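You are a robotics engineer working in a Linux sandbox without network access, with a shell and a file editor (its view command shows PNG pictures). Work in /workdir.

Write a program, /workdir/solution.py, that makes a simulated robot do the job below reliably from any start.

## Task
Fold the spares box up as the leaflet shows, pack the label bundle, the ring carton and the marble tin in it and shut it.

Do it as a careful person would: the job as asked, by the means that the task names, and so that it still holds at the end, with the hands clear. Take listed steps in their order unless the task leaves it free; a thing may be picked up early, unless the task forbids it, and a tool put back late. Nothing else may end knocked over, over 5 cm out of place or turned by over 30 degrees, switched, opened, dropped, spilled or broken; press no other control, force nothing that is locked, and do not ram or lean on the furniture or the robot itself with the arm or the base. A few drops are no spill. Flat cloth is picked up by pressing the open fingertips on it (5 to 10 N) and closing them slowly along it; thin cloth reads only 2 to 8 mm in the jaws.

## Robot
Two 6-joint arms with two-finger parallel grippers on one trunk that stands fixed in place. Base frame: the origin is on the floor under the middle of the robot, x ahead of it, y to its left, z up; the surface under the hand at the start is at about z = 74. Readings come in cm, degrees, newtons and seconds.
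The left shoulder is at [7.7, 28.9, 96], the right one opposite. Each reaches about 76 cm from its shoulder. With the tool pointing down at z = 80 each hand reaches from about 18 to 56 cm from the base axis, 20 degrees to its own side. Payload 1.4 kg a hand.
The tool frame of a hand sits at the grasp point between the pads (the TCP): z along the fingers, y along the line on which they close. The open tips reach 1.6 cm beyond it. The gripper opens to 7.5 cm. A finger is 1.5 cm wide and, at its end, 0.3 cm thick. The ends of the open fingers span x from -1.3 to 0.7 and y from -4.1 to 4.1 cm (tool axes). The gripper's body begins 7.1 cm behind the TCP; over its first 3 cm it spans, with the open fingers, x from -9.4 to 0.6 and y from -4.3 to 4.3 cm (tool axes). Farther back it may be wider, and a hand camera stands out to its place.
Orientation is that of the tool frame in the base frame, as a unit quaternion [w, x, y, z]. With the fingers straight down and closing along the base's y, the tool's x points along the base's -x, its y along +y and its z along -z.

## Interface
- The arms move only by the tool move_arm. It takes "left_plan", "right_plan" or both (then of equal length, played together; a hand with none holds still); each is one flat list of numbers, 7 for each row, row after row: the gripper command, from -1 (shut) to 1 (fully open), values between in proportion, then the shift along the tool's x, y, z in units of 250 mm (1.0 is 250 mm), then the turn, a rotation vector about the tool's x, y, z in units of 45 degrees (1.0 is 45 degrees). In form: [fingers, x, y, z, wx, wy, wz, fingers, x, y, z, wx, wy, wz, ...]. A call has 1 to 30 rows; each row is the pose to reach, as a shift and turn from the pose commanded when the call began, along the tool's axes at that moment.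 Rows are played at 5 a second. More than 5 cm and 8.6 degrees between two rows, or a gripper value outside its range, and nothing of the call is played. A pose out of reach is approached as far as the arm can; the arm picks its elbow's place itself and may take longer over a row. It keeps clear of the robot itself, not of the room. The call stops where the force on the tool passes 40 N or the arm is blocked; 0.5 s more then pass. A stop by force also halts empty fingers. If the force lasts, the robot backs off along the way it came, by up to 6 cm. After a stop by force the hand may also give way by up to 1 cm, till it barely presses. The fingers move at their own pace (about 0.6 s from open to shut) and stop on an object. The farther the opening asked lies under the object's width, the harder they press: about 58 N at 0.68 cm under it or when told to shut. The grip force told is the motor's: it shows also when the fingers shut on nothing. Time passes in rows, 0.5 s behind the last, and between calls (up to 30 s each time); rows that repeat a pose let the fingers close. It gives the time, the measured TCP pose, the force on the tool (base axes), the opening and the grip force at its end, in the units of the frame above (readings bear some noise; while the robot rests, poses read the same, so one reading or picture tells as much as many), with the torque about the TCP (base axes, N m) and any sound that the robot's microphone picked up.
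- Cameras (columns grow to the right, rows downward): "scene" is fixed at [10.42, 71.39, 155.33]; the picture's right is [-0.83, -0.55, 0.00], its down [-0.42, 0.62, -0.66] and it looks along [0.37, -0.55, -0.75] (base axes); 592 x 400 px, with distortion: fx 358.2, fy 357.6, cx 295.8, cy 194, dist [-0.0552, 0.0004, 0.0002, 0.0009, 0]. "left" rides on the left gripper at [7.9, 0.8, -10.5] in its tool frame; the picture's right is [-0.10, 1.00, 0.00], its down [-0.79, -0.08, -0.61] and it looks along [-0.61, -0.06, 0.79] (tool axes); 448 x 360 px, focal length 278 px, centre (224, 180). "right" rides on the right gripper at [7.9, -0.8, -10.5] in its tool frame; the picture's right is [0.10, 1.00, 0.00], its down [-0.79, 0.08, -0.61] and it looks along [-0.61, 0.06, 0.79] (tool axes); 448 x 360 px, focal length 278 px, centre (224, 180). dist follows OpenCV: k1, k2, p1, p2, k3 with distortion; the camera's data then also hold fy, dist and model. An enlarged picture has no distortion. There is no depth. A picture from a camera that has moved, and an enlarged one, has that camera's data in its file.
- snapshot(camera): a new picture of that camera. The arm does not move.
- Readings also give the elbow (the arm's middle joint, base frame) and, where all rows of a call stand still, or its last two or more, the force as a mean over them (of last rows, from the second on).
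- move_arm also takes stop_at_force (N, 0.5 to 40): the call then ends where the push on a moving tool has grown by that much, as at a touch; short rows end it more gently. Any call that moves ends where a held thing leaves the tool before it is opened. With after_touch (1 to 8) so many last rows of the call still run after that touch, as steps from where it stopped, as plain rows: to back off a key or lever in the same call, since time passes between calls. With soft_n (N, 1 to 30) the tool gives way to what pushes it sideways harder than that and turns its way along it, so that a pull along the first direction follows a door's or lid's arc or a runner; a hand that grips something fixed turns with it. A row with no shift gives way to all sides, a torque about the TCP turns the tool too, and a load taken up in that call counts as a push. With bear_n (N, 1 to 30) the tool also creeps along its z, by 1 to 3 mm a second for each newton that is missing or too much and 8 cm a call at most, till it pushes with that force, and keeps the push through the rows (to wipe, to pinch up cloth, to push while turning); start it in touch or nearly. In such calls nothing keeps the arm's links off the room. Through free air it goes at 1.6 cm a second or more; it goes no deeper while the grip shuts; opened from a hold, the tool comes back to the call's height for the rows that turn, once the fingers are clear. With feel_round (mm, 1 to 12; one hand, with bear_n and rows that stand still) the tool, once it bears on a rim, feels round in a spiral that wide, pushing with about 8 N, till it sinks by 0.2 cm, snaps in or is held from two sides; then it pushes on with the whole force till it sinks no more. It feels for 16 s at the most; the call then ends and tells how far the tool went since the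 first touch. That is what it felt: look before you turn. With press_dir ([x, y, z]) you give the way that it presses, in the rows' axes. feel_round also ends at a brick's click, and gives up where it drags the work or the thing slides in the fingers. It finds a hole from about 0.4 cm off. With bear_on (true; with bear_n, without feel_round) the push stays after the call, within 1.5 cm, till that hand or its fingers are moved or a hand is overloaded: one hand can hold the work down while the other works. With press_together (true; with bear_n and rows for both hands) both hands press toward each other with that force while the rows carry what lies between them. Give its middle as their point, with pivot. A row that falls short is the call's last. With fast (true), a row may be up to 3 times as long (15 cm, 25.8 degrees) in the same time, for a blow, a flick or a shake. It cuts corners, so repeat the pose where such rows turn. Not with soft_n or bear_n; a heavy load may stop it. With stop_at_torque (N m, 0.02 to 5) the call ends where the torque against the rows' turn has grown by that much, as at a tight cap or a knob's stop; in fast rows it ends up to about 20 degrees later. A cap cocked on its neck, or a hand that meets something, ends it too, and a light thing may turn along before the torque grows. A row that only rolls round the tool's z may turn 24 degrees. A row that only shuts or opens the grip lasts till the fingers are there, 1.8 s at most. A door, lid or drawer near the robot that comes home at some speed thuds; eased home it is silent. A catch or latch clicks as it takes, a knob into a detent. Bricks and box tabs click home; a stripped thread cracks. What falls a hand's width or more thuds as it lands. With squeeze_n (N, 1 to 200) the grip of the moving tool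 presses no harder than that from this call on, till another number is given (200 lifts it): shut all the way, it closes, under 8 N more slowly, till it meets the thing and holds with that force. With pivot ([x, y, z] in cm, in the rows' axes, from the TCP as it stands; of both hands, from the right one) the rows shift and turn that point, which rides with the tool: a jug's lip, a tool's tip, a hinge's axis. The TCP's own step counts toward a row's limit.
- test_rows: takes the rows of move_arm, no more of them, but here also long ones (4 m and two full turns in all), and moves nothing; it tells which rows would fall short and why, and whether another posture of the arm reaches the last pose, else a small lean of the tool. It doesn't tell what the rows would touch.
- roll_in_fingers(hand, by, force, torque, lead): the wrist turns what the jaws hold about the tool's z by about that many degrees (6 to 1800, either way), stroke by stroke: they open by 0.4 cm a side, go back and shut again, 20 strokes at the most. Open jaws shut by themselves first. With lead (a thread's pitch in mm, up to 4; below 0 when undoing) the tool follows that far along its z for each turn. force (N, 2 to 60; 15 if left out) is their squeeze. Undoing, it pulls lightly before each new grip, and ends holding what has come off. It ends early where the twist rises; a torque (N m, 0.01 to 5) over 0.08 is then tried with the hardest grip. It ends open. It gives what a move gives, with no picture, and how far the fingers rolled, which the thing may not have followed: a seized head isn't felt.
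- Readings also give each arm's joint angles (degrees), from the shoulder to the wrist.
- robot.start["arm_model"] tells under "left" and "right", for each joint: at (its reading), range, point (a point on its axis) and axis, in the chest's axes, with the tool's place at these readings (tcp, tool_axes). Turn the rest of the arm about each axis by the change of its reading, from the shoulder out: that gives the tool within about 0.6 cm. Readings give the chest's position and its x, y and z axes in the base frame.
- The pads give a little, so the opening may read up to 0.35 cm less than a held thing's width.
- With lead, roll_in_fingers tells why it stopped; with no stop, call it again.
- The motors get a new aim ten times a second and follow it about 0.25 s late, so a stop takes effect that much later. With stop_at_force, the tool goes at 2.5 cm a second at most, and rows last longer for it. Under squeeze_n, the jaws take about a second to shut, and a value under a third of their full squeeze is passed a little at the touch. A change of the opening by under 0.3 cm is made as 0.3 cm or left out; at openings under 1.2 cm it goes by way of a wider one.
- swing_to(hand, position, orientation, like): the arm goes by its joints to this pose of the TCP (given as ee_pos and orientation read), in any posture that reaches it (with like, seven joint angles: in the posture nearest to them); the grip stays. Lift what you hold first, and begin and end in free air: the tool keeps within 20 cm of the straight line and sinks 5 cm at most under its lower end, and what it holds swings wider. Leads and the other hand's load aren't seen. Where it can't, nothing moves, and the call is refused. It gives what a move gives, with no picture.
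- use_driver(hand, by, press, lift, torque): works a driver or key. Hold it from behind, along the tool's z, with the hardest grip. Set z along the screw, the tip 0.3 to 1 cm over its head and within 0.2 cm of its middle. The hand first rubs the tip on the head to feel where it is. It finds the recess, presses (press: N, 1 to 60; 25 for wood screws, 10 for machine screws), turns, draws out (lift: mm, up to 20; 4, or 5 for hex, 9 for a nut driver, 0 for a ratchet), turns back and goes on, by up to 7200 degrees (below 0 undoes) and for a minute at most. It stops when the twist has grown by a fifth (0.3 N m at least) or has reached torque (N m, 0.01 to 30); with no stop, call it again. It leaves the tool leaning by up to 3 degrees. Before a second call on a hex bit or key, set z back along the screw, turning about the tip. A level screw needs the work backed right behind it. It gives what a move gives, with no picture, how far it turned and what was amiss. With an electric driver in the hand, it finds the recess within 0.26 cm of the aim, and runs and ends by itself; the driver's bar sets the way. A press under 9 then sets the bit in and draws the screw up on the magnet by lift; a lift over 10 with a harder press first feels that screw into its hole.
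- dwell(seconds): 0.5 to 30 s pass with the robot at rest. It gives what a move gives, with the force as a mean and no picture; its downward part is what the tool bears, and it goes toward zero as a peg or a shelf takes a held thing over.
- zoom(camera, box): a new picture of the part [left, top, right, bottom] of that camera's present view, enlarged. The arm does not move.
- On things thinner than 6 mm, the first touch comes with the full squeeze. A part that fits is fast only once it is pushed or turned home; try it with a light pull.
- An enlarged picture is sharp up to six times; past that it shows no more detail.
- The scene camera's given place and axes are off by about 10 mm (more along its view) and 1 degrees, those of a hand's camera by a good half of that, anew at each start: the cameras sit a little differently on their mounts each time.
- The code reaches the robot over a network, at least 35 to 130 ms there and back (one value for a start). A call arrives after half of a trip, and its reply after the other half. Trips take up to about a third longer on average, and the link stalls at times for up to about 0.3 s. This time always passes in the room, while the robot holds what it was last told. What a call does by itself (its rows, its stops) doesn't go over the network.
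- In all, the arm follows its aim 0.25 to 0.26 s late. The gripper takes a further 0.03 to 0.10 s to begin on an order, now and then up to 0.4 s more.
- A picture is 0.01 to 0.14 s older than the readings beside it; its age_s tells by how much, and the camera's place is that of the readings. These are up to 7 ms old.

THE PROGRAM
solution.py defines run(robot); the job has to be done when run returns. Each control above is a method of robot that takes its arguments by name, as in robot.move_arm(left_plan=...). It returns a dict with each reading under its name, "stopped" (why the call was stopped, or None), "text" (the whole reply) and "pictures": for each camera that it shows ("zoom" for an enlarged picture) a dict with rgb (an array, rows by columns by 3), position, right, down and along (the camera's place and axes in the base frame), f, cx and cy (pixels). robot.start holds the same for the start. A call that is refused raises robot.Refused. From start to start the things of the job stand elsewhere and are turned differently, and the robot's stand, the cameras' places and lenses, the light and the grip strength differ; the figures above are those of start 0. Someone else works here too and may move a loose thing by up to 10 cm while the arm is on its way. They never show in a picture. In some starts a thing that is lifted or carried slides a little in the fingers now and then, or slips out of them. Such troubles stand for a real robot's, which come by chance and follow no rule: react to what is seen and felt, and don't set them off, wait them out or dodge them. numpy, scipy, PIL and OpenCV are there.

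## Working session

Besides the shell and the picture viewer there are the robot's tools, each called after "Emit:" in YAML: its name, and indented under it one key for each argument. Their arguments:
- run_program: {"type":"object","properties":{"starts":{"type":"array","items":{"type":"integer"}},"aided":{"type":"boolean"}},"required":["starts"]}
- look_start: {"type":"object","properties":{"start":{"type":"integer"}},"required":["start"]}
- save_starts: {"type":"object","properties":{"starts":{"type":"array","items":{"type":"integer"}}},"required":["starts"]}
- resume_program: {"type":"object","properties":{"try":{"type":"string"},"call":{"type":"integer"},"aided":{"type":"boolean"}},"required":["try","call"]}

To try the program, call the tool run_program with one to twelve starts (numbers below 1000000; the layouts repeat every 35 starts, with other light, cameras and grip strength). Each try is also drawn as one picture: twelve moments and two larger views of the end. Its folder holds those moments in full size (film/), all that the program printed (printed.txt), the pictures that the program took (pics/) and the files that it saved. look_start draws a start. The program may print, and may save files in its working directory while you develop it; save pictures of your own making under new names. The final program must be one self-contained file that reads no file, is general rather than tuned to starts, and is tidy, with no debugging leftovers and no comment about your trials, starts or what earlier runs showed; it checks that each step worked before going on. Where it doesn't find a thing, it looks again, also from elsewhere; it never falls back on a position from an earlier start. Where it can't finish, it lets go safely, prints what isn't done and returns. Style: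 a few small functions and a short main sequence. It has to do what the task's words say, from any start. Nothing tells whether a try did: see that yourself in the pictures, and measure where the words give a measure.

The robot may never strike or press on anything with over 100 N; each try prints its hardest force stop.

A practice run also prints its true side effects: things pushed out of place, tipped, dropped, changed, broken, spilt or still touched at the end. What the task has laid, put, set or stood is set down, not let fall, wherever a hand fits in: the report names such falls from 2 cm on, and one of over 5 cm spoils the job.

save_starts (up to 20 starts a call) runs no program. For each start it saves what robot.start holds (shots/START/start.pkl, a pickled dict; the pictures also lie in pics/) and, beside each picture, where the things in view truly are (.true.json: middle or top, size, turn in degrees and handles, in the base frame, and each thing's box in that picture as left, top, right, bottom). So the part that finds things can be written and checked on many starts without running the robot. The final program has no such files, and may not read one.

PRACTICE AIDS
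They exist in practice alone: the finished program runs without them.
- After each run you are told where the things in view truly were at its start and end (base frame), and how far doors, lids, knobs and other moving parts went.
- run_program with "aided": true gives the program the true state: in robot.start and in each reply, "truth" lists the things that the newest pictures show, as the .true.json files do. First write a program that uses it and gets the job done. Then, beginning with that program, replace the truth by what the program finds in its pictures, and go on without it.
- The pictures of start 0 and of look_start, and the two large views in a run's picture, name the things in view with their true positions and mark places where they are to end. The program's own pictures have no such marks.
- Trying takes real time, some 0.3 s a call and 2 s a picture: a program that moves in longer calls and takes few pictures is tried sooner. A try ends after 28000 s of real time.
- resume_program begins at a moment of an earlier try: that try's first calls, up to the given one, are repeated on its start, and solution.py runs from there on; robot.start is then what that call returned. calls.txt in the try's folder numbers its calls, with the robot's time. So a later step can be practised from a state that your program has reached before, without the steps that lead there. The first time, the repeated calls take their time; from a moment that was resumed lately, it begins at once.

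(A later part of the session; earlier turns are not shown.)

```bash
cd /workdir; cat parts/6_lid.py parts/7_pack.py; cat dev.py; cat coll.py; cat res.sh brief.sh last.sh
```

```text
# ---------------------------------------------------------------- the lid

def loosen_wing(bench, s):
    """Hold a wing flat and tip the box up about its crease, so that the wing's edge stays off the table afterwards."""
    hinge, right = hinge_frame(bench, ("wing", s), 0), bench.right

    def at(angle, width=0, rise=0.0, step=1.2):
        box = hinge @ Frame(turn((0, -angle, 0))) @ hinge.inv @ bench.box
        return way(box(1 - 3 * s, -7.55, 2.8 + rise), box.R @ pointing(180, 13 + 19 * s), width, step=step)

    come_in(bench, right, at(0, 4, 6, 2.5), at(0, 4))
    hold_down(bench, bench.left, (s * 11.4 + 0.5, 22), 180 - 90 * s, 14, 0)
    bench.grip(right, 200)
    bench.move(right, *map(at, (8, 16, 24, 32, 40, 44, 44, 44, 36, 28, 22)))
    let_go(bench, bench.left, height=12)
    bench.move(right, *map(at, (15, 8, 3, 0)))
    let_go(bench, right, height=9)


def fold_lid_panel(bench, name, end):
    """Fold a wing or the flap right over onto the lid, so that it springs back to a little past square."""
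    holding, along, *working = {
        ("wing", -1): (((1, 19.5), 190, 15, 0, 38, 80, (-3, 1)), 23, -90, 5.2, 10),
        ("wing", 1): (((-4, 17.5), 350, 16, 0, 15, 65, (3, 1)), -19.7, 90, 4.5, 9),
        "flap": (((-3, 19.5), 150, 16, 0, 35, 80, (0, 4)), -3, -90, 4.2, 10)}[name]
    lever = Lever(bench, bench.left, name, along, 4.45, *working)
    bench.move(bench.left, lever.at(-3, 13, step=3, width=3))
    hold_down(bench, bench.right, *holding)
    lever.loosen().fold(end)
    let_go(bench, bench.left, bench.right, height=11)


def on_lid(angle, length):
    """A place (inward, up from the back wall's hinge) on the lid when it has swung by this angle; the wall goes first."""
    return (0, CARD / 2) + 5.29 * slope(min(angle, 90)) + length * slope(angle)


def behind_lid(bench, angle, force=2.0, shift=(0, 0), step=1.2):
    """The waypoint at which the shut fingers hold the lid at this angle from outside."""
    hinge, stand_off = hinge_frame(bench, "back", 0), np.interp(angle, (20, 60, 90, 170), (3.0, 1.2, 0.3, CARD / 2))
    u, z = on_lid(angle, np.interp(angle, (20, 55, 90), (13.2, 12.2, 9.0))) - np.interp(angle, (135, 150), (0, 1.5)) * slope(angle) - stand_off * slope(angle + 90) + shift
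    forward, up = force * slope(angle + 90)
    R = hinge.R @ pointing(-90, np.interp(angle, (60, 100, 150), (45, 32, 38)))
    return way(hinge(u, 0, z), R, 0, 0, hinge.R @ (forward, 0, up), step)


def on_flap(bench, angle, width=0.0, reach=2.3, step=1.2):
    """The waypoint at which the fingers pinch the folded flap when the lid has swung by this angle."""
    hinge, flap = hinge_frame(bench, "back", 0), angle + bench.angles["flap"]
    u, z = on_lid(angle, 14.73) + reach * slope(flap)
    return way(hinge(u, 0, z), hinge.R @ pointing(-90, 90 - flap), width, step=step)


def raise_lid(bench):
    """Lift the lid by its flap, then stand it and the back wall up from behind, and let them spring back."""
    left, start = bench.left, max(bench.angles.get("back", 0) + bench.angles.get("lid", 0), 0)
    bench.move(left, on_flap(bench, start, 3.2, 9, 3))
    hold_down(bench, bench.right, (3, -1), 270, 16, 0, 28, 90, (0, 2))
    if start < 10:
        bench.move(left, on_flap(bench, start, 3.2))
        bench.grip(left, 30)
        bench.move(left, *[on_flap(bench, angle) for angle in (12, 24, 36, 48, 48, 36, 26, 20)])
        bench.move(left, *[on_flap(bench, 20, 3.5)] * 3, on_flap(bench, 20, 3.5, 7.5))
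    bench.move(left, behind_lid(bench, 13, 0, (-8, 9), 2.5), behind_lid(bench, 13, 0, (-6, 0.5), 2), behind_lid(bench, 13, 0),
               *[behind_lid(bench, angle) for angle in (*range(20, 91, 10), 90)])
    bench.move(left, *[behind_lid(bench, angle, 0) for angle in (75, 60, 45)], behind_lid(bench, 45, 0, (-9, -1), 2), look_down(bench, left, 33))
    let_go(bench, bench.right)


def astride(bench, angle, flap, force=0.0, gap=0.0, shift=(0, 0), step=0.8):
    """The waypoint at which the right hand has one finger on the lid and the other on its flap, at these angles."""
    hinge, inward = hinge_frame(bench, "back", 0), slope(angle + flap + 90)
    tip = on_lid(angle, 14.73) + 3.0 * slope(angle + flap) - (CARD / 2 + gap) * inward + shift
    span = on_lid(angle, np.interp(flap, (55, 105), (12.5, 10.8))) - CARD / 2 * slope(angle + 90) + shift - tip
    R = hinge.R @ turn((0, bearing(span * (-1, 1)), 0)) @ pointing(-90, 20, 90)
    forward, up = -force * slope(angle) - (0, 1.5 * (shift == (0, 0)))
    return way(hinge(tip[0], 0, tip[1]), R, np.linalg.norm(span), -1, hinge.R @ (forward, 0, up), step)


def backing(bench, force, shift=(0, 0), step=0.8):
    """The waypoint at which the left hand's shut fingers hold the back wall upright."""
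    hinge = hinge_frame(bench, "back", 0)
    return way(hinge(shift[0] - 0.45, 0, 4.2 + shift[1]), hinge.R @ pointing(-90, 38), 0, 0, hinge.R @ (force, 0, -0.5 * force), step)


def pressing(bench, angle, force, step=0.8):
    hinge, (u, z) = hinge_frame(bench, "back", 0), on_lid(angle, 12.3) + (0, CARD / 2)
    return way(hinge(u, 0, z), hinge.R @ turn((0, 5, 0)) @ pointing(-90, 20, 90), 5.5, 1, -force * UP, step)


def shut_lid(bench):
    left, right = bench.left, bench.right
    hold_down(bench, right, (10.5, -3.2, 5.45), 180, 10, 0, 43, 90)
    bench.move(left, behind_lid(bench, 40, 0, (-5, 5), 3), behind_lid(bench, 40, 0, (-3, 0), 2), *[behind_lid(bench, angle) for angle in range(40, 101, 10)])
    bench.move(left, *[behind_lid(bench, angle) for angle in (110, 120, 130, 138)])
    here = right.tool
    bench.move(right, Way(here, 0, np.zeros(3), 0.5), Way(Frame(t=bench.box.R @ (1, -3, 3)) @ here, 0, np.zeros(3), 1),
               Way(Frame(t=bench.box.R @ (0, -10, 8)) @ here, 0, np.zeros(3), 2))
    bench.move(left, *[behind_lid(bench, angle) for angle in (146, 152)])
    bench.move(right, astride(bench, 150, 50, 0, 1, (6, 1.5), 2), astride(bench, 150, 50, 0, 1, (1, 1.5), 1.5), astride(bench, 156, 50, 0, 0.3))
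    bench.move(left, behind_lid(bench, 152, 0, (-1, 1.5)), backing(bench, 0, (-3, 4), 1.5), backing(bench, 0, (-3, 0.5), 1.5), backing(bench, 1))
    for angle, flap, force in ((156, 65, 2), (156, 80, 4), (157, 92, 5.5), (159, 104, 7), (163, 104, 7), (167, 102, 6)):
        bench.move_both({left: [backing(bench, force + 1)] * 2, right: [astride(bench, angle, flap, force)] * 2}, in_step=True)
    bench.move_both({left: [backing(bench, 3)] * 2, right: [astride(bench, 167, 90, 0, 0.5), pressing(bench, 168, 2)]}, in_step=True)
    for angle, force in ((173, 4), (178, 6), (181, 8), (182, 12)):
        bench.move_both({left: [backing(bench, 3)] * 2, right: [pressing(bench, angle, force)] * 2}, in_step=True)
    bench.move_both({left: [backing(bench, 0), backing(bench, 0, (-2, 0))], right: [pressing(bench, 182, 8)] * 2}, in_step=True)
    bench.move(right, pressing(bench, 180, 0), pressing(bench, 172, 0))
    let_go(bench, left, right, height=14)
# ---------------------------------------------------------------- the three things

Thing = namedtuple("Thing", "name length width height tints spot")
THINGS = (Thing("label bundle", 9.2, 3.7, 1.8, [(-4.4, 6.8, -2.4), (2, 0, -2)], (0, 4.2, 180)),
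          Thing("ring carton", 7.0, 4.6, 2.1, [(2.2, -3.4, 1.2), (2, -2, 0)], (-4.1, -1.7, 180)),
          Thing("marble tin", 5.5, 5.5, 2.1, [(-3, 0, 3)], (4.0, -1.9, 270)))
LOOKOUTS = ((28, -13, 96, 180, 14, 180), (44, -11, 94, 185, 6, 5), (38, -22, 94, 180, 0, 0), (38, -2, 90, 215, 20, 50),
            (30, -8, 92, 260, 10, 170), (52, -10, 90, 190, 20, 10))
CELL = 0.2
PLAN = np.dstack(np.meshgrid(np.arange(10, 86, CELL), np.arange(-40, 26, CELL), TABLE + 1))
ROSE = np.array([heading(angle) for angle in range(0, 360, 15)])
GRIP_LEAN = 20


def outline(thing, margin=0.0):
    """Points round a thing's foot, in its own frame."""
    half = np.array([thing.length, thing.width, 0]) / 2 + (margin, margin, 0)
    return ROSE * half if thing.length == thing.width else ROSE / abs(ROSE).max(1, keepdims=True) * half


def from_above(picture, image):
    """An image that goes with a hand's picture, as a plan of the table."""
    return sample(np.float32(image), pixels(picture, picture["camera"].inv(PLAN)))


def find_thing(picture, thing, tolerance):
    """The frame on the table of the patch in the picture that has the thing's colour and outline; None if there is none."""
    light = np.log(blurred(picture["rgb"], 0.7) + 8)
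    tinted = from_above(picture, np.all(light @ np.transpose(thing.tints) > 1, -1) * picture["clear"]) > 0.5
    count, patches = cv2.connectedComponents(np.uint8(blurred(tinted, 5) > 0.12))
    eye, body, found = picture["camera"].t, np.r_[outline(thing), outline(thing) + thing.height * UP], [(tolerance, None)]

    def extent(place):
        rays = on_table(*place)(body) - eye
        return ((eye + rays * (TABLE + 1 - eye[2]) / rays[:, 2:]) @ ROSE.T).max(0)

    for patch in range(1, count):
        cells = PLAN[(patches == patch) & tinted]
        if 0.3 < len(cells) * CELL ** 2 / (thing.length * thing.width) < 2.5:
            seen = np.percentile(cells @ ROSE.T, 99.8, axis=0) + CELL
            for yaw in (20, 65, 110, 155):
                fit = least_squares(lambda place: extent(place) - seen, (*cells.mean(0)[:2], yaw), x_scale=(1, 1, 15))
                found.append((np.sqrt(np.mean(fit.fun ** 2)), on_table(*fit.x)))
    return min(found, key=lambda item: item[0])[1]


def look_for(bench, thing):
    """Find a thing with the right hand's camera, from one lookout after another; gives its place and the picture."""
    for view in LOOKOUTS:
        bench.move(bench.right, way(np.array(view[:3]), pointing(*view[3:]), step=3.5), squeeze_n=200)
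        picture = bench.look(bench.right)
        place = find_thing(picture, thing, 0.7)
        if place:
            return place, picture
    raise Stuck(f"the {thing.name} wasn't found")


def look_closely(bench, thing, place, R):
    """Hang the open hand over a thing and give its exact place."""
    bench.move(bench.right, way(place.t + 3 * UP - 8 * R[:, 2], R, step=3))
    seen = find_thing(bench.look(bench.right), thing, 0.55)
    if seen is None or np.linalg.norm(seen.t - place.t) > 4:
        raise Stuck(f"the {thing.name} isn't where it was seen")
    return seen


def grip_for(arm, thing, place, least=7):
    """The handiest orientation in which the arm can take a thing at this place; None if there is none."""
    def ease(R):
        tool = Frame(t=-arm.flaws[12:15]) @ way(place.t, R).tool
        return min(leeway(arm.side, tool), 16) - 100 * (clear_of_chest(tool).t[0] - tool.t[0]) - 2 * R[1, 0]

    rolls = np.arange(180, 300, 15) if thing.length == thing.width else place.yaw + np.array([0, 180])
    best = max((pointing(roll, GRIP_LEAN, roll + 180) for roll in rolls), key=ease)
    return best if ease(best) + 2 * best[1, 0] > least else None


def room_on_table(picture, thing, place):
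    """A plan of how far each spot is from anything seen on the table, apart from this thing."""
    light, seen = from_above(picture, np.log(blurred(picture["rgb"], 1.5) + 8)), from_above(picture, picture["clear"]) > 0.9
    odd = light - np.median(light[seen & (abs(PLAN[..., 1] + 14) < 8)], axis=0)
    taken = seen & (abs(odd @ np.transpose([(6, -6, 0), (0, 6, -6), (0, 1.3, 0)])).max(-1) > 1)
    taken &= np.any(abs(place.inv(PLAN)[..., :2]) > (thing.length / 2 + 2, thing.width / 2 + 2), -1)
    return cv2.distanceTransform(np.uint8(blurred(taken, 2) < 0.6), cv2.DIST_L2, 3) * CELL


def lies_well(bench, thing, place, needed, margin=0.0):
    """Whether the thing is off the spots that the box needs, and can be gripped."""
    return not needed(place(outline(thing, margin))) and grip_for(bench.right, thing, place, 9 + 7 * margin) is not None


def free_place(bench, thing, place, picture, needed):
    """The nearest place on the bare table where the thing lies well."""
    room, corners = room_on_table(picture, thing, place), place(outline(thing))
    shifts = np.array([(x, y, 0) for x in range(-20, 15) for y in range(-18, 15)])
    shifts = shifts[np.all((place.t + shifts)[:, :2] > (min(place.t[0], 33) - 0.1, min(place.t[1], -17) - 0.1), 1)]
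    shifts = shifts[np.linalg.norm(shifts, axis=1) > 2.9]
    there, halfway = (sample(room, (corners + share * shifts[:, None] - PLAN[0, 0]) / CELL).min(1) for share in (1, 0.5))
    costs = np.linalg.norm(shifts, axis=1) - 5 * np.minimum(there, 2.5) - 8 * np.minimum(halfway, 1)
    targets = (Frame(t=shift) @ place for shift in shifts[np.argsort(costs)])
    return next((target for target in targets if lies_well(bench, thing, target, needed, 0.8)), place)


def drag(bench, thing, place, target):
    """Draw a thing over the table under the shut fingers."""
    def posture(arm, point):
        return reaching(arm, point, 275, margin=12)

    place = look_closely(bench, thing, place, posture(bench.right, place.t + 2 * UP))
    spot = place.R.T @ heading(bearing(place.t - SHOULDER["right"])) * 0.9 + thing.height * UP
    slide(bench, {bench.right: spot}, place, Frame(place.R, target.t), posture, 5)


def make_room(bench, thing, needed):
    """Draw a thing to where it lies well, unless it does already; gives its place."""
    for attempt in range(4):
        place, picture = look_for(bench, thing)
        if lies_well(bench, thing, place, needed):
            return place
        drag(bench, thing, place, free_place(bench, thing, place, picture, needed))
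    raise Stuck(f"the {thing.name} couldn't be drawn clear")


def pick(bench, thing, place):
    """Grip a thing gently; gives the hand's orientation."""
    arm = bench.right
    place = look_closely(bench, thing, place, grip_for(arm, thing, place))
    R, width = grip_for(arm, thing, place), min(thing.width + 2.6, OPEN)
    if R is None:
        raise Stuck(f"the {thing.name} is out of reach")
    bench.move(arm, way(place.t + 3.5 * UP, R, width), *[way(place.t, R, width, push=-2 * UP, step=0.9)] * 2)
    if arm.tip()[2] > TABLE + 1.1:
        raise Stuck(f"a finger came down on the {thing.name}")
    bench.move(arm, way(place.t, R, width))
    bench.grip(arm, 10)
    if abs(arm.width - thing.width) > 0.8:
        raise Stuck(f"the {thing.name} isn't in the fingers")


def put(bench, thing):
    """Carry the gripped thing over the wall, set it down on the box's floor and let it go."""
    arm, (x, y, roll) = bench.right, thing.spot
    spot, R = bench.box(x, y, CARD), bench.box.R @ pointing(roll, GRIP_LEAN, roll + 180)
    bench.move(arm, Way(Frame(t=7.6 * UP) @ arm.goal.tool, 0, step=1.6), way(spot + 7.2 * UP, R, 0, step=2))
    bench.move(arm, way(spot + 1.5 * UP, R, 0, step=1.2), *[way(spot, R, 0, push=-2 * UP, step=0.5)] * 3)
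    width = arm.width + 1.3
    bench.move(arm, *[way(spot, R, width)] * 4, way(spot + 3 * UP, R, width, step=1), way(spot + 9 * UP, R, width), squeeze_n=200)


def place_in_box(bench, thing):
    """Look into the box; gives the thing's place there (box frame), or None if it isn't inside."""
    bench.move(bench.right, way(bench.box(-3, -2, 11), bench.box.R @ pointing(195), step=3))
    place = find_thing(bench.look(bench.right), thing, 0.7)
    inside = place and np.all(abs(bench.box.inv(place(outline(thing)))[:, :2] - (0, 0.6)) < (9.2, 7.0))
    return bench.box.inv @ place if inside else None


def pack(bench, thing):
    def needed(points):
        return within(bench.box.inv(points), 2.5)[0].any() and not within(bench.box.inv(points))[0].all()

    park(bench, bench.left)
    pick(bench, thing, make_room(bench, thing, needed))
    put(bench, thing)


import sys,pickle,numpy as np,cv2,traceback,time
import core; from core import *
np.set_printoptions(precision=2,suppress=True,linewidth=200)
_log=open('log.txt','w')
def log(*a): print(*a,file=_log,flush=True)
def fm(v): return ','.join('%.1f'%x for x in v)
class D: truth={}; verbose=True; last=None; n0=0
def short(n): return ''.join(w[0] for w in n.split())+('d' if n=='lid' else '')
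def tru(r):
    T={t['name'].replace('spares box ',''):t for t in r.get('truth',[])}
    if T: D.now=T; D.truth.update(T)
def angs():
    x=D.now.get('spares box'); s=f"[{fm(x['centre'][:2])} {x['yaw']:g}{' T%g'%x['tilt'] if x['tilt'] else ''}] " if x else ''
    ch=[]
    for n,t in D.now.items():
        if 'now' in t and abs(t['now']-D.shown.get(n,0))>0.9: ch.append(short(n)+'=%.0f'%t['now']); D.shown[n]=t['now']
    if s==D.shown.get(0): s=''
    elif s: D.shown[0]=s
    return s+' '.join(ch)
D.shown={}; D.now={}
_take=Bench.take; _mb=Bench.move_both; _pic=Bench.picture; _wait=Bench.wait
def ideal(a):
    j=joints_for(a.side,a.goal.tool); return j-bent(j,a.flaws)
def take(b,r):
    tru(r); D.last=r; _take(b,r)
    for l in r['text'].split('\n'):
        if any(w in l.lower() for w in ('click','thud','sound','crack','heard')): log('SOUND',l[:150])
    if MOCK:
        for a in (b.left,b.right): a.joints=ideal(a)
    return r
def caller():
    f=sys._getframe(2)
    while f.f_code.co_name in ('move','work'): f=f.f_back
    return f.f_code.co_name[:9]
def mb(b,routes,**k):
    try: told=_mb(b,routes,**k)
    except Stuck as e: log('STUCK',str(e)[:200],[l[-110:] for l in D.last['text'].split('\n') if 'short' in l]); why(b,routes); raise
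    if D.verbose and b.box is not None and caller() not in ('survey','park'):
        log(D.n0+b.robot._n,caller(),*[f"{a.side[0]} {fm(b.box.inv(a.tip()))} e{fm(b.box.R.T@(a.tip()-a.goal.tool(0,0,TIP)))} F{','.join('%.0f'%v for v in b.box.R.T@a.force)} w{a.width:.1f}" for a in routes],angs())
    return told
D.rows={}; _plan=Arm.plan
def plan(a,rows): D.rows[a.side]=rows; return _plan(a,rows)
Arm.plan=plan
def why(b,routes):
    import re,coll; m=re.search(r'\(row (\d+): the arm would meet',D.last['text'])
    if not m: return
    P={a.side:(D.rows[a.side][int(m.group(1))-1] if a in routes else D.rows[a.side][-1])[0] for a in (b.left,b.right)}
    log('model gap',coll.dist(*[coll.parts(h,P[h].t,P[h].R,7.5) for h in P]),*[h[0]+' '+fm(P[h].t)+' j'+fm(joints_for(h,P[h])) for h in P])
def pic(b,c):
    r=b.robot.snapshot(camera=c); tru(r); p=r['pictures'][c]
    D.pics.append(dict(cam=c,pic=p,camera=getattr(b,c).camera if c!='scene' else None,box=b.box,angles=dict(b.angles),truth=dict(D.now),n=D.n0+b.robot._n,hands={a.side:(a.tool,a.width) for a in (b.left,b.right)}))
    x=angs()
    if x and D.verbose: log('  pic',x)
    return p
def wait(b,s):
    r=_wait(b,s)
    if D.verbose: log('wait',angs())
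    return r
D.pics=[]
Bench.take=take; Bench.move_both=mb; Bench.picture=pic; Bench.wait=wait
def see(b,tag='',c=(0,0,3),r=20):
    p=D.scene; Y=stated_camera(p).inv(b.box(*c)); u,v=pixels(p,Y); w=p['f']*r/Y[2]
    x=b.robot.zoom(camera='scene',box=[int(max(0,u-w)),int(max(0,v-w*.67)),int(min(592,u+w)),int(min(400,v+w*.67))]); tru(x)
    if not MOCK: D.pics.append(dict(cam='zoom',pic=x['pictures']['zoom'],box=b.box,angles=dict(b.angles),truth=dict(D.truth),n=D.n0+b.robot._n,hands={a.side:(a.tool,a.width) for a in (b.left,b.right)}))
    log('see',tag,angs())
def state(tag=''): log(tag,{short(n):round(t['now']) for n,t in D.truth.items() if abs(t.get('now',0))>.9})
def save(b,tag):
    r=b.robot; b.robot=None; n=D.n0+r._n; pickle.dump((b,D.scene,n,D.truth),open(f'ck_{tag}.pkl','wb')); b.robot=r; log('CK',tag,n)
def load(robot,path,call=None):
    b,D.scene,n,D.truth=pickle.load(open('/workdir/'+path,'rb')); b.robot=robot; b.stopped=False; b.clicks=getattr(b,"clicks",0); b.locked=getattr(b,"locked",()); D.n0=(call or n)-robot._n; b.take(robot.start); return b
def fresh(robot):
    D.scene=robot.start['pictures']['scene']; tru(robot.start); D.n0=-robot._n; return Bench(robot)
def truebox(b):
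    t=D.truth['spares box']; return on_table(*t['centre'][:2],t['yaw'])
def guard(f):
    def run(robot):
        try: f(robot)
        except Exception: log(*[f'{f.name}:{f.lineno}' for f in traceback.extract_tb(sys.exc_info()[2])][1:],repr(sys.exc_info()[1])[:200])
        pickle.dump(D.pics,open('pics.pkl','wb'))
    return run
def mockup(b):
    import os
    b.box=on_table(float(os.environ.get('XC',37.5)),float(os.environ.get('YC',15)),0); park(b,b.left,b.right)
    if not os.environ.get('FF'): core.STIFFNESS[:]=1e9
MOCK=sys.argv[0].endswith('mock.py')

NAMES={'front wall':'front','wall top':'top','inner wall':'inner','back wall':'back','lid':'lid'}
def tname(n):
    w=n.split(); sg=-1 if 'left' in w else 1
    if 'side' in w: return ('side',sg)
    if 'ear' in w: return ('ear',sg,-1 if 'front' in w else 1)
    if 'wing' in w: return ('wing',sg)
    if 'flap' in w: return 'flap'
    return NAMES.get(n)
def tangles(T=None): return {tname(n):t['now'] for n,t in (T or D.truth).items() if 'now' in t and tname(n)}
def cheat(b,tag=''):
    if MOCK: return
    see(b,tag)
    if not hasattr(b,'off'): b.off=b.box@truebox(b).inv; log('off',fm(b.box.t-truebox(b).t),b.box.yaw-truebox(b).yaw)
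    b.box=b.off@truebox(b); b.angles=tangles()

def measure_cheat(b,pics):
    if MOCK: return
    for p in D.pics[-len(pics):]: p['survey']=True
    v=D.verbose; D.verbose=False; x=b.robot.zoom(camera='scene',box=[0,0,592,400]) if False else None
    if not hasattr(b,'off'): b.off=b.box@truebox(b).inv; log('off',fm(b.box.t-truebox(b).t),b.box.yaw-truebox(b).yaw)
    b.box=b.off@truebox(b); b.angles=tangles(); D.now=dict(D.truth); D.verbose=v
    for p,q in zip(D.pics[-len(pics):],pics): p['true']=(b.box,dict(b.angles)); p['pic']=q
    D.shown=dict(D.seen); log(D.n0+b.robot._n,'survey',angs()); D.seen=dict(D.shown)
D.seen={}

def auto(robot,pattern):
    import glob
    def gap(p):
        b=pickle.load(open(p,'rb'))[0]
        return sum(np.abs(a.joints-joints_for(a.side,pose_in(robot.start,a.side))).sum() for a in (b.left,b.right))
    ps=sorted(glob.glob('/workdir/runs/'+pattern)); p=min(ps,key=gap); log('loaded',p[14:],'%.2f'%gap(p))
    b=load(robot,p[9:]); D.now=dict(D.truth); angs(); D.seen=dict(D.shown); return b

_ft=core.find_thing
def ft(p,t,tol):
    f=_ft(p,t,tol); x=D.now.get(t.name)
    log('  find',t.name[:5],fm([*f.t[:2],f.yaw]) if f else None,'true',fm([*x['centre'],x['yaw'],x['tilt']]) if x else None); return f
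core.find_thing=ft
_fp=core.free_place
def fp(*a):
    f=_fp(*a); log('  target',fm(f.t[:2])); return f
core.free_place=fp

_measure=core.measure_box
def nm(k): return k if isinstance(k,str) else k[0][0]+''.join('-+'[v>0] for v in k[1:])
def measure_log(b,pics,expected):
    if MOCK: return
    prior=(b.box,dict(b.angles)); f=_measure(b,pics,expected)
    for p,q in zip(D.pics[-len(pics):],pics): p['pic']=q; p['fit']=(b.box,dict(b.angles)); p['expected']=expected; p['locked']=b.locked
    if 'spares box' not in D.truth:
        log(D.n0+b.robot._n,'survey m%.0f'%f.merit,fm([*b.box.t[:2],b.box.yaw]),*['%s=%.0f'%(nm(k),v) for k,v in b.angles.items() if k in expected or abs(v-prior[1].get(k,0))>6]); return f
    if not hasattr(b,'off'): b.off=b.box@truebox(b).inv; log('off',fm(b.box.t-truebox(b).t),b.box.yaw-truebox(b).yaw)
    tb=b.off@truebox(b); ta=tangles(); t=D.truth['spares box']
    for p in D.pics[-len(pics):]: p['true']=(tb,ta)
    e=np.r_[tb.inv(b.box.t)[:2],b.box.yaw-tb.yaw]
    log(D.n0+b.robot._n,'survey m%.0f'%f.merit,fm([*b.box.t[:2],b.box.yaw]),*(['ERR',fm(e)] if max(abs(e)/(.6,.6,1.8))>1 else []),*(['T%g'%t['tilt']] if t['tilt'] else []),
        *['%s=%.0f(%+.0f)'%(nm(k),v,b.angles.get(k,0)-v) for k,v in ta.items() if (k in expected and not(k[0]=='ear' and v<0)) or abs(b.angles.get(k,0)-v)>8 or abs(v-D.prev.get(k,0))>15]); D.prev=ta
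    return f
D.prev={}
core.measure_box=measure_log
_tried=core.tried
def tried_log(b,step,*a):
    ok=_tried(b,step,*a)
    if not ok: log('NOTE broken off')
    return ok
core.tried=tried_log
def steps(b,first='set_up',last='shut_box'):
    names=[f.__name__ for f in STEPS.values()]
    for n in names[names.index(first):names.index(last)+1]:
        D.verbose=n!='set_up'; getattr(core,n)(b); save(b,n)
import numpy as np
from kin import *
from scipy.spatial import cKDTree
def _box(x,y,z,d=0.7):
    g=[np.linspace(a,b,max(2,int((b-a)/d)+2)) for a,b in (x,y,z)]
    return np.stack(np.meshgrid(*g),-1).reshape(-1,3)
def _cyl(a,b,r,d=0.8):
    a,b=np.array(a,float),np.array(b,float); z=(b-a)/np.linalg.norm(b-a); x=np.cross(z,[0.3,0.5,0.81]); x/=np.linalg.norm(x); y=np.cross(z,x)
    t=np.linspace(0,2*np.pi,int(6.3*r/d)+3,endpoint=False); s=np.linspace(0,1,int(np.linalg.norm(b-a)/d)+2)
    return (a+s[:,None,None]*(b-a)+r*(np.cos(t)[None,:,None]*x+np.sin(t)[None,:,None]*y)).reshape(-1,3)
H=[0,1,2.5,4.5,6,7,7.6]; XB=[-.7,-1.9,-3.2,-5,-7,-9.6,-9.6]; TH=[.25,.42,.7,1.5,2.1,2.4,2.4]
def finger(w,s):
    P=[]
    for h in np.linspace(0,7.6,20):
        xs=np.linspace(np.interp(h,H,XB),0.6,int((0.6-np.interp(h,H,XB))/0.5)+2)
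        for y in (0,np.interp(h,H,TH)): P+=[(x,s*(w/2+y),1.6-h) for x in xs]
    return np.array(P)
_c={}
def hand(w):
    w=round(w*4)/4
    if w not in _c: _c[w]=dict(fp=finger(w,1),fm=finger(w,-1),body=np.vstack([_box((-9.5,.6),(-4.3,4.3),(-8.7,-7.1)),_box((-9.6,.6),(-2.4-w/2,2.4+w/2),(-7.1,-6)),_cyl((-4.43,0,-8.7),(-4.43,0,-18.5),2.9),_box((-9.5,-7.3),(-1.7,1.7),(-11,-8.7))]),
        cam=np.vstack([_box((7.2,10.2),(-2,2),(-13.4,-10.4)),_cyl((-1.5,0,-12),(8,0,-12),.5)]))
    return _c[w]
def parts(h,p,R,w):
    out={k:v@R.T+p for k,v in hand(w).items()}
    q=ik(h,p,R)
    if q is not None:
        _,_,ax,pt=fk(h,q); n=-np.cross(ax[1],(pt[4]-pt[3])/L3)
        out['wrist']=np.vstack([_cyl(pt[4]+2*n,pt[4]+8*n,3.1),_cyl(pt[3]-3.5*ax[1],pt[3]+3.5*ax[1],3.3),_cyl(pt[3],pt[4]+5*n,3.2),_cyl(pt[3],pt[3]+3*n,3.2)])
        out['fore']=_cyl(pt[2]+[0,0,2],pt[3],4.4,1.5)
    return out
ARM=('wrist','fore'); PAD=2.0
def dist(A,B,arm=False):
    best=(99,)
    for k,a in A.items():
        t=cKDTree(a)
        for l,b in B.items():
            if arm and not (k in ARM or l in ARM): continue
            d=t.query(b,distance_upper_bound=best[0]+PAD+.1)[0].min()-PAD*(k in ARM or l in ARM)
            if d<best[0]: best=(d,k,l)
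    return best
def split(h,p,R,w):
    P=parts(h,p,R,w); return np.vstack([v for k,v in P.items() if k not in ARM]),np.vstack([v for k,v in P.items() if k in ARM])
def trees(L):
    return [cKDTree(np.unique((np.vstack([x[i] for x in L])/.5).round(),axis=0)*.5) for i in (0,1)]
def gap(T,X,top=6,arm=False):
    return min(top,*[T[i].query(X[j][::3],distance_upper_bound=top+PAD)[0].min()-PAD*(i or j) for i in (0,1) for j in (0,1) if i or j or not arm])
# res.sh PATTERN FIRST [LAST]
cat > /workdir/solution.py <<X
import sys; sys.path.insert(0,'/workdir')
from dev import *
@guard
def run(robot):
    b=auto(robot,'$1'); steps(b,'$2','${3:-shut_box}'); park(b,b.left,b.right); state()
X
# brief.sh N: key lines of the last N runs
for d in $(ls -d /workdir/runs/* | tail -${1:-1}); do echo "== $d"; grep -E "survey m|STUCK|SOUND|CK|Stuck|Error|^off|^ \{|NOTE|target" $d/log.txt | cut -c1-${2:-150} | sed 's/ survey//' | tr '\n' '|'; echo; cat $d/printed.txt | cut -c1-130; done
d=$(ls -d /workdir/runs/* | tail -1); cat $d/log.txt
if [ -n "$1" ]; then python3 /workdir/mont.py $1 $2 $(ls $d/pics/*.png | grep -v '/000_' | tail -n ${3:-12}); fi
```

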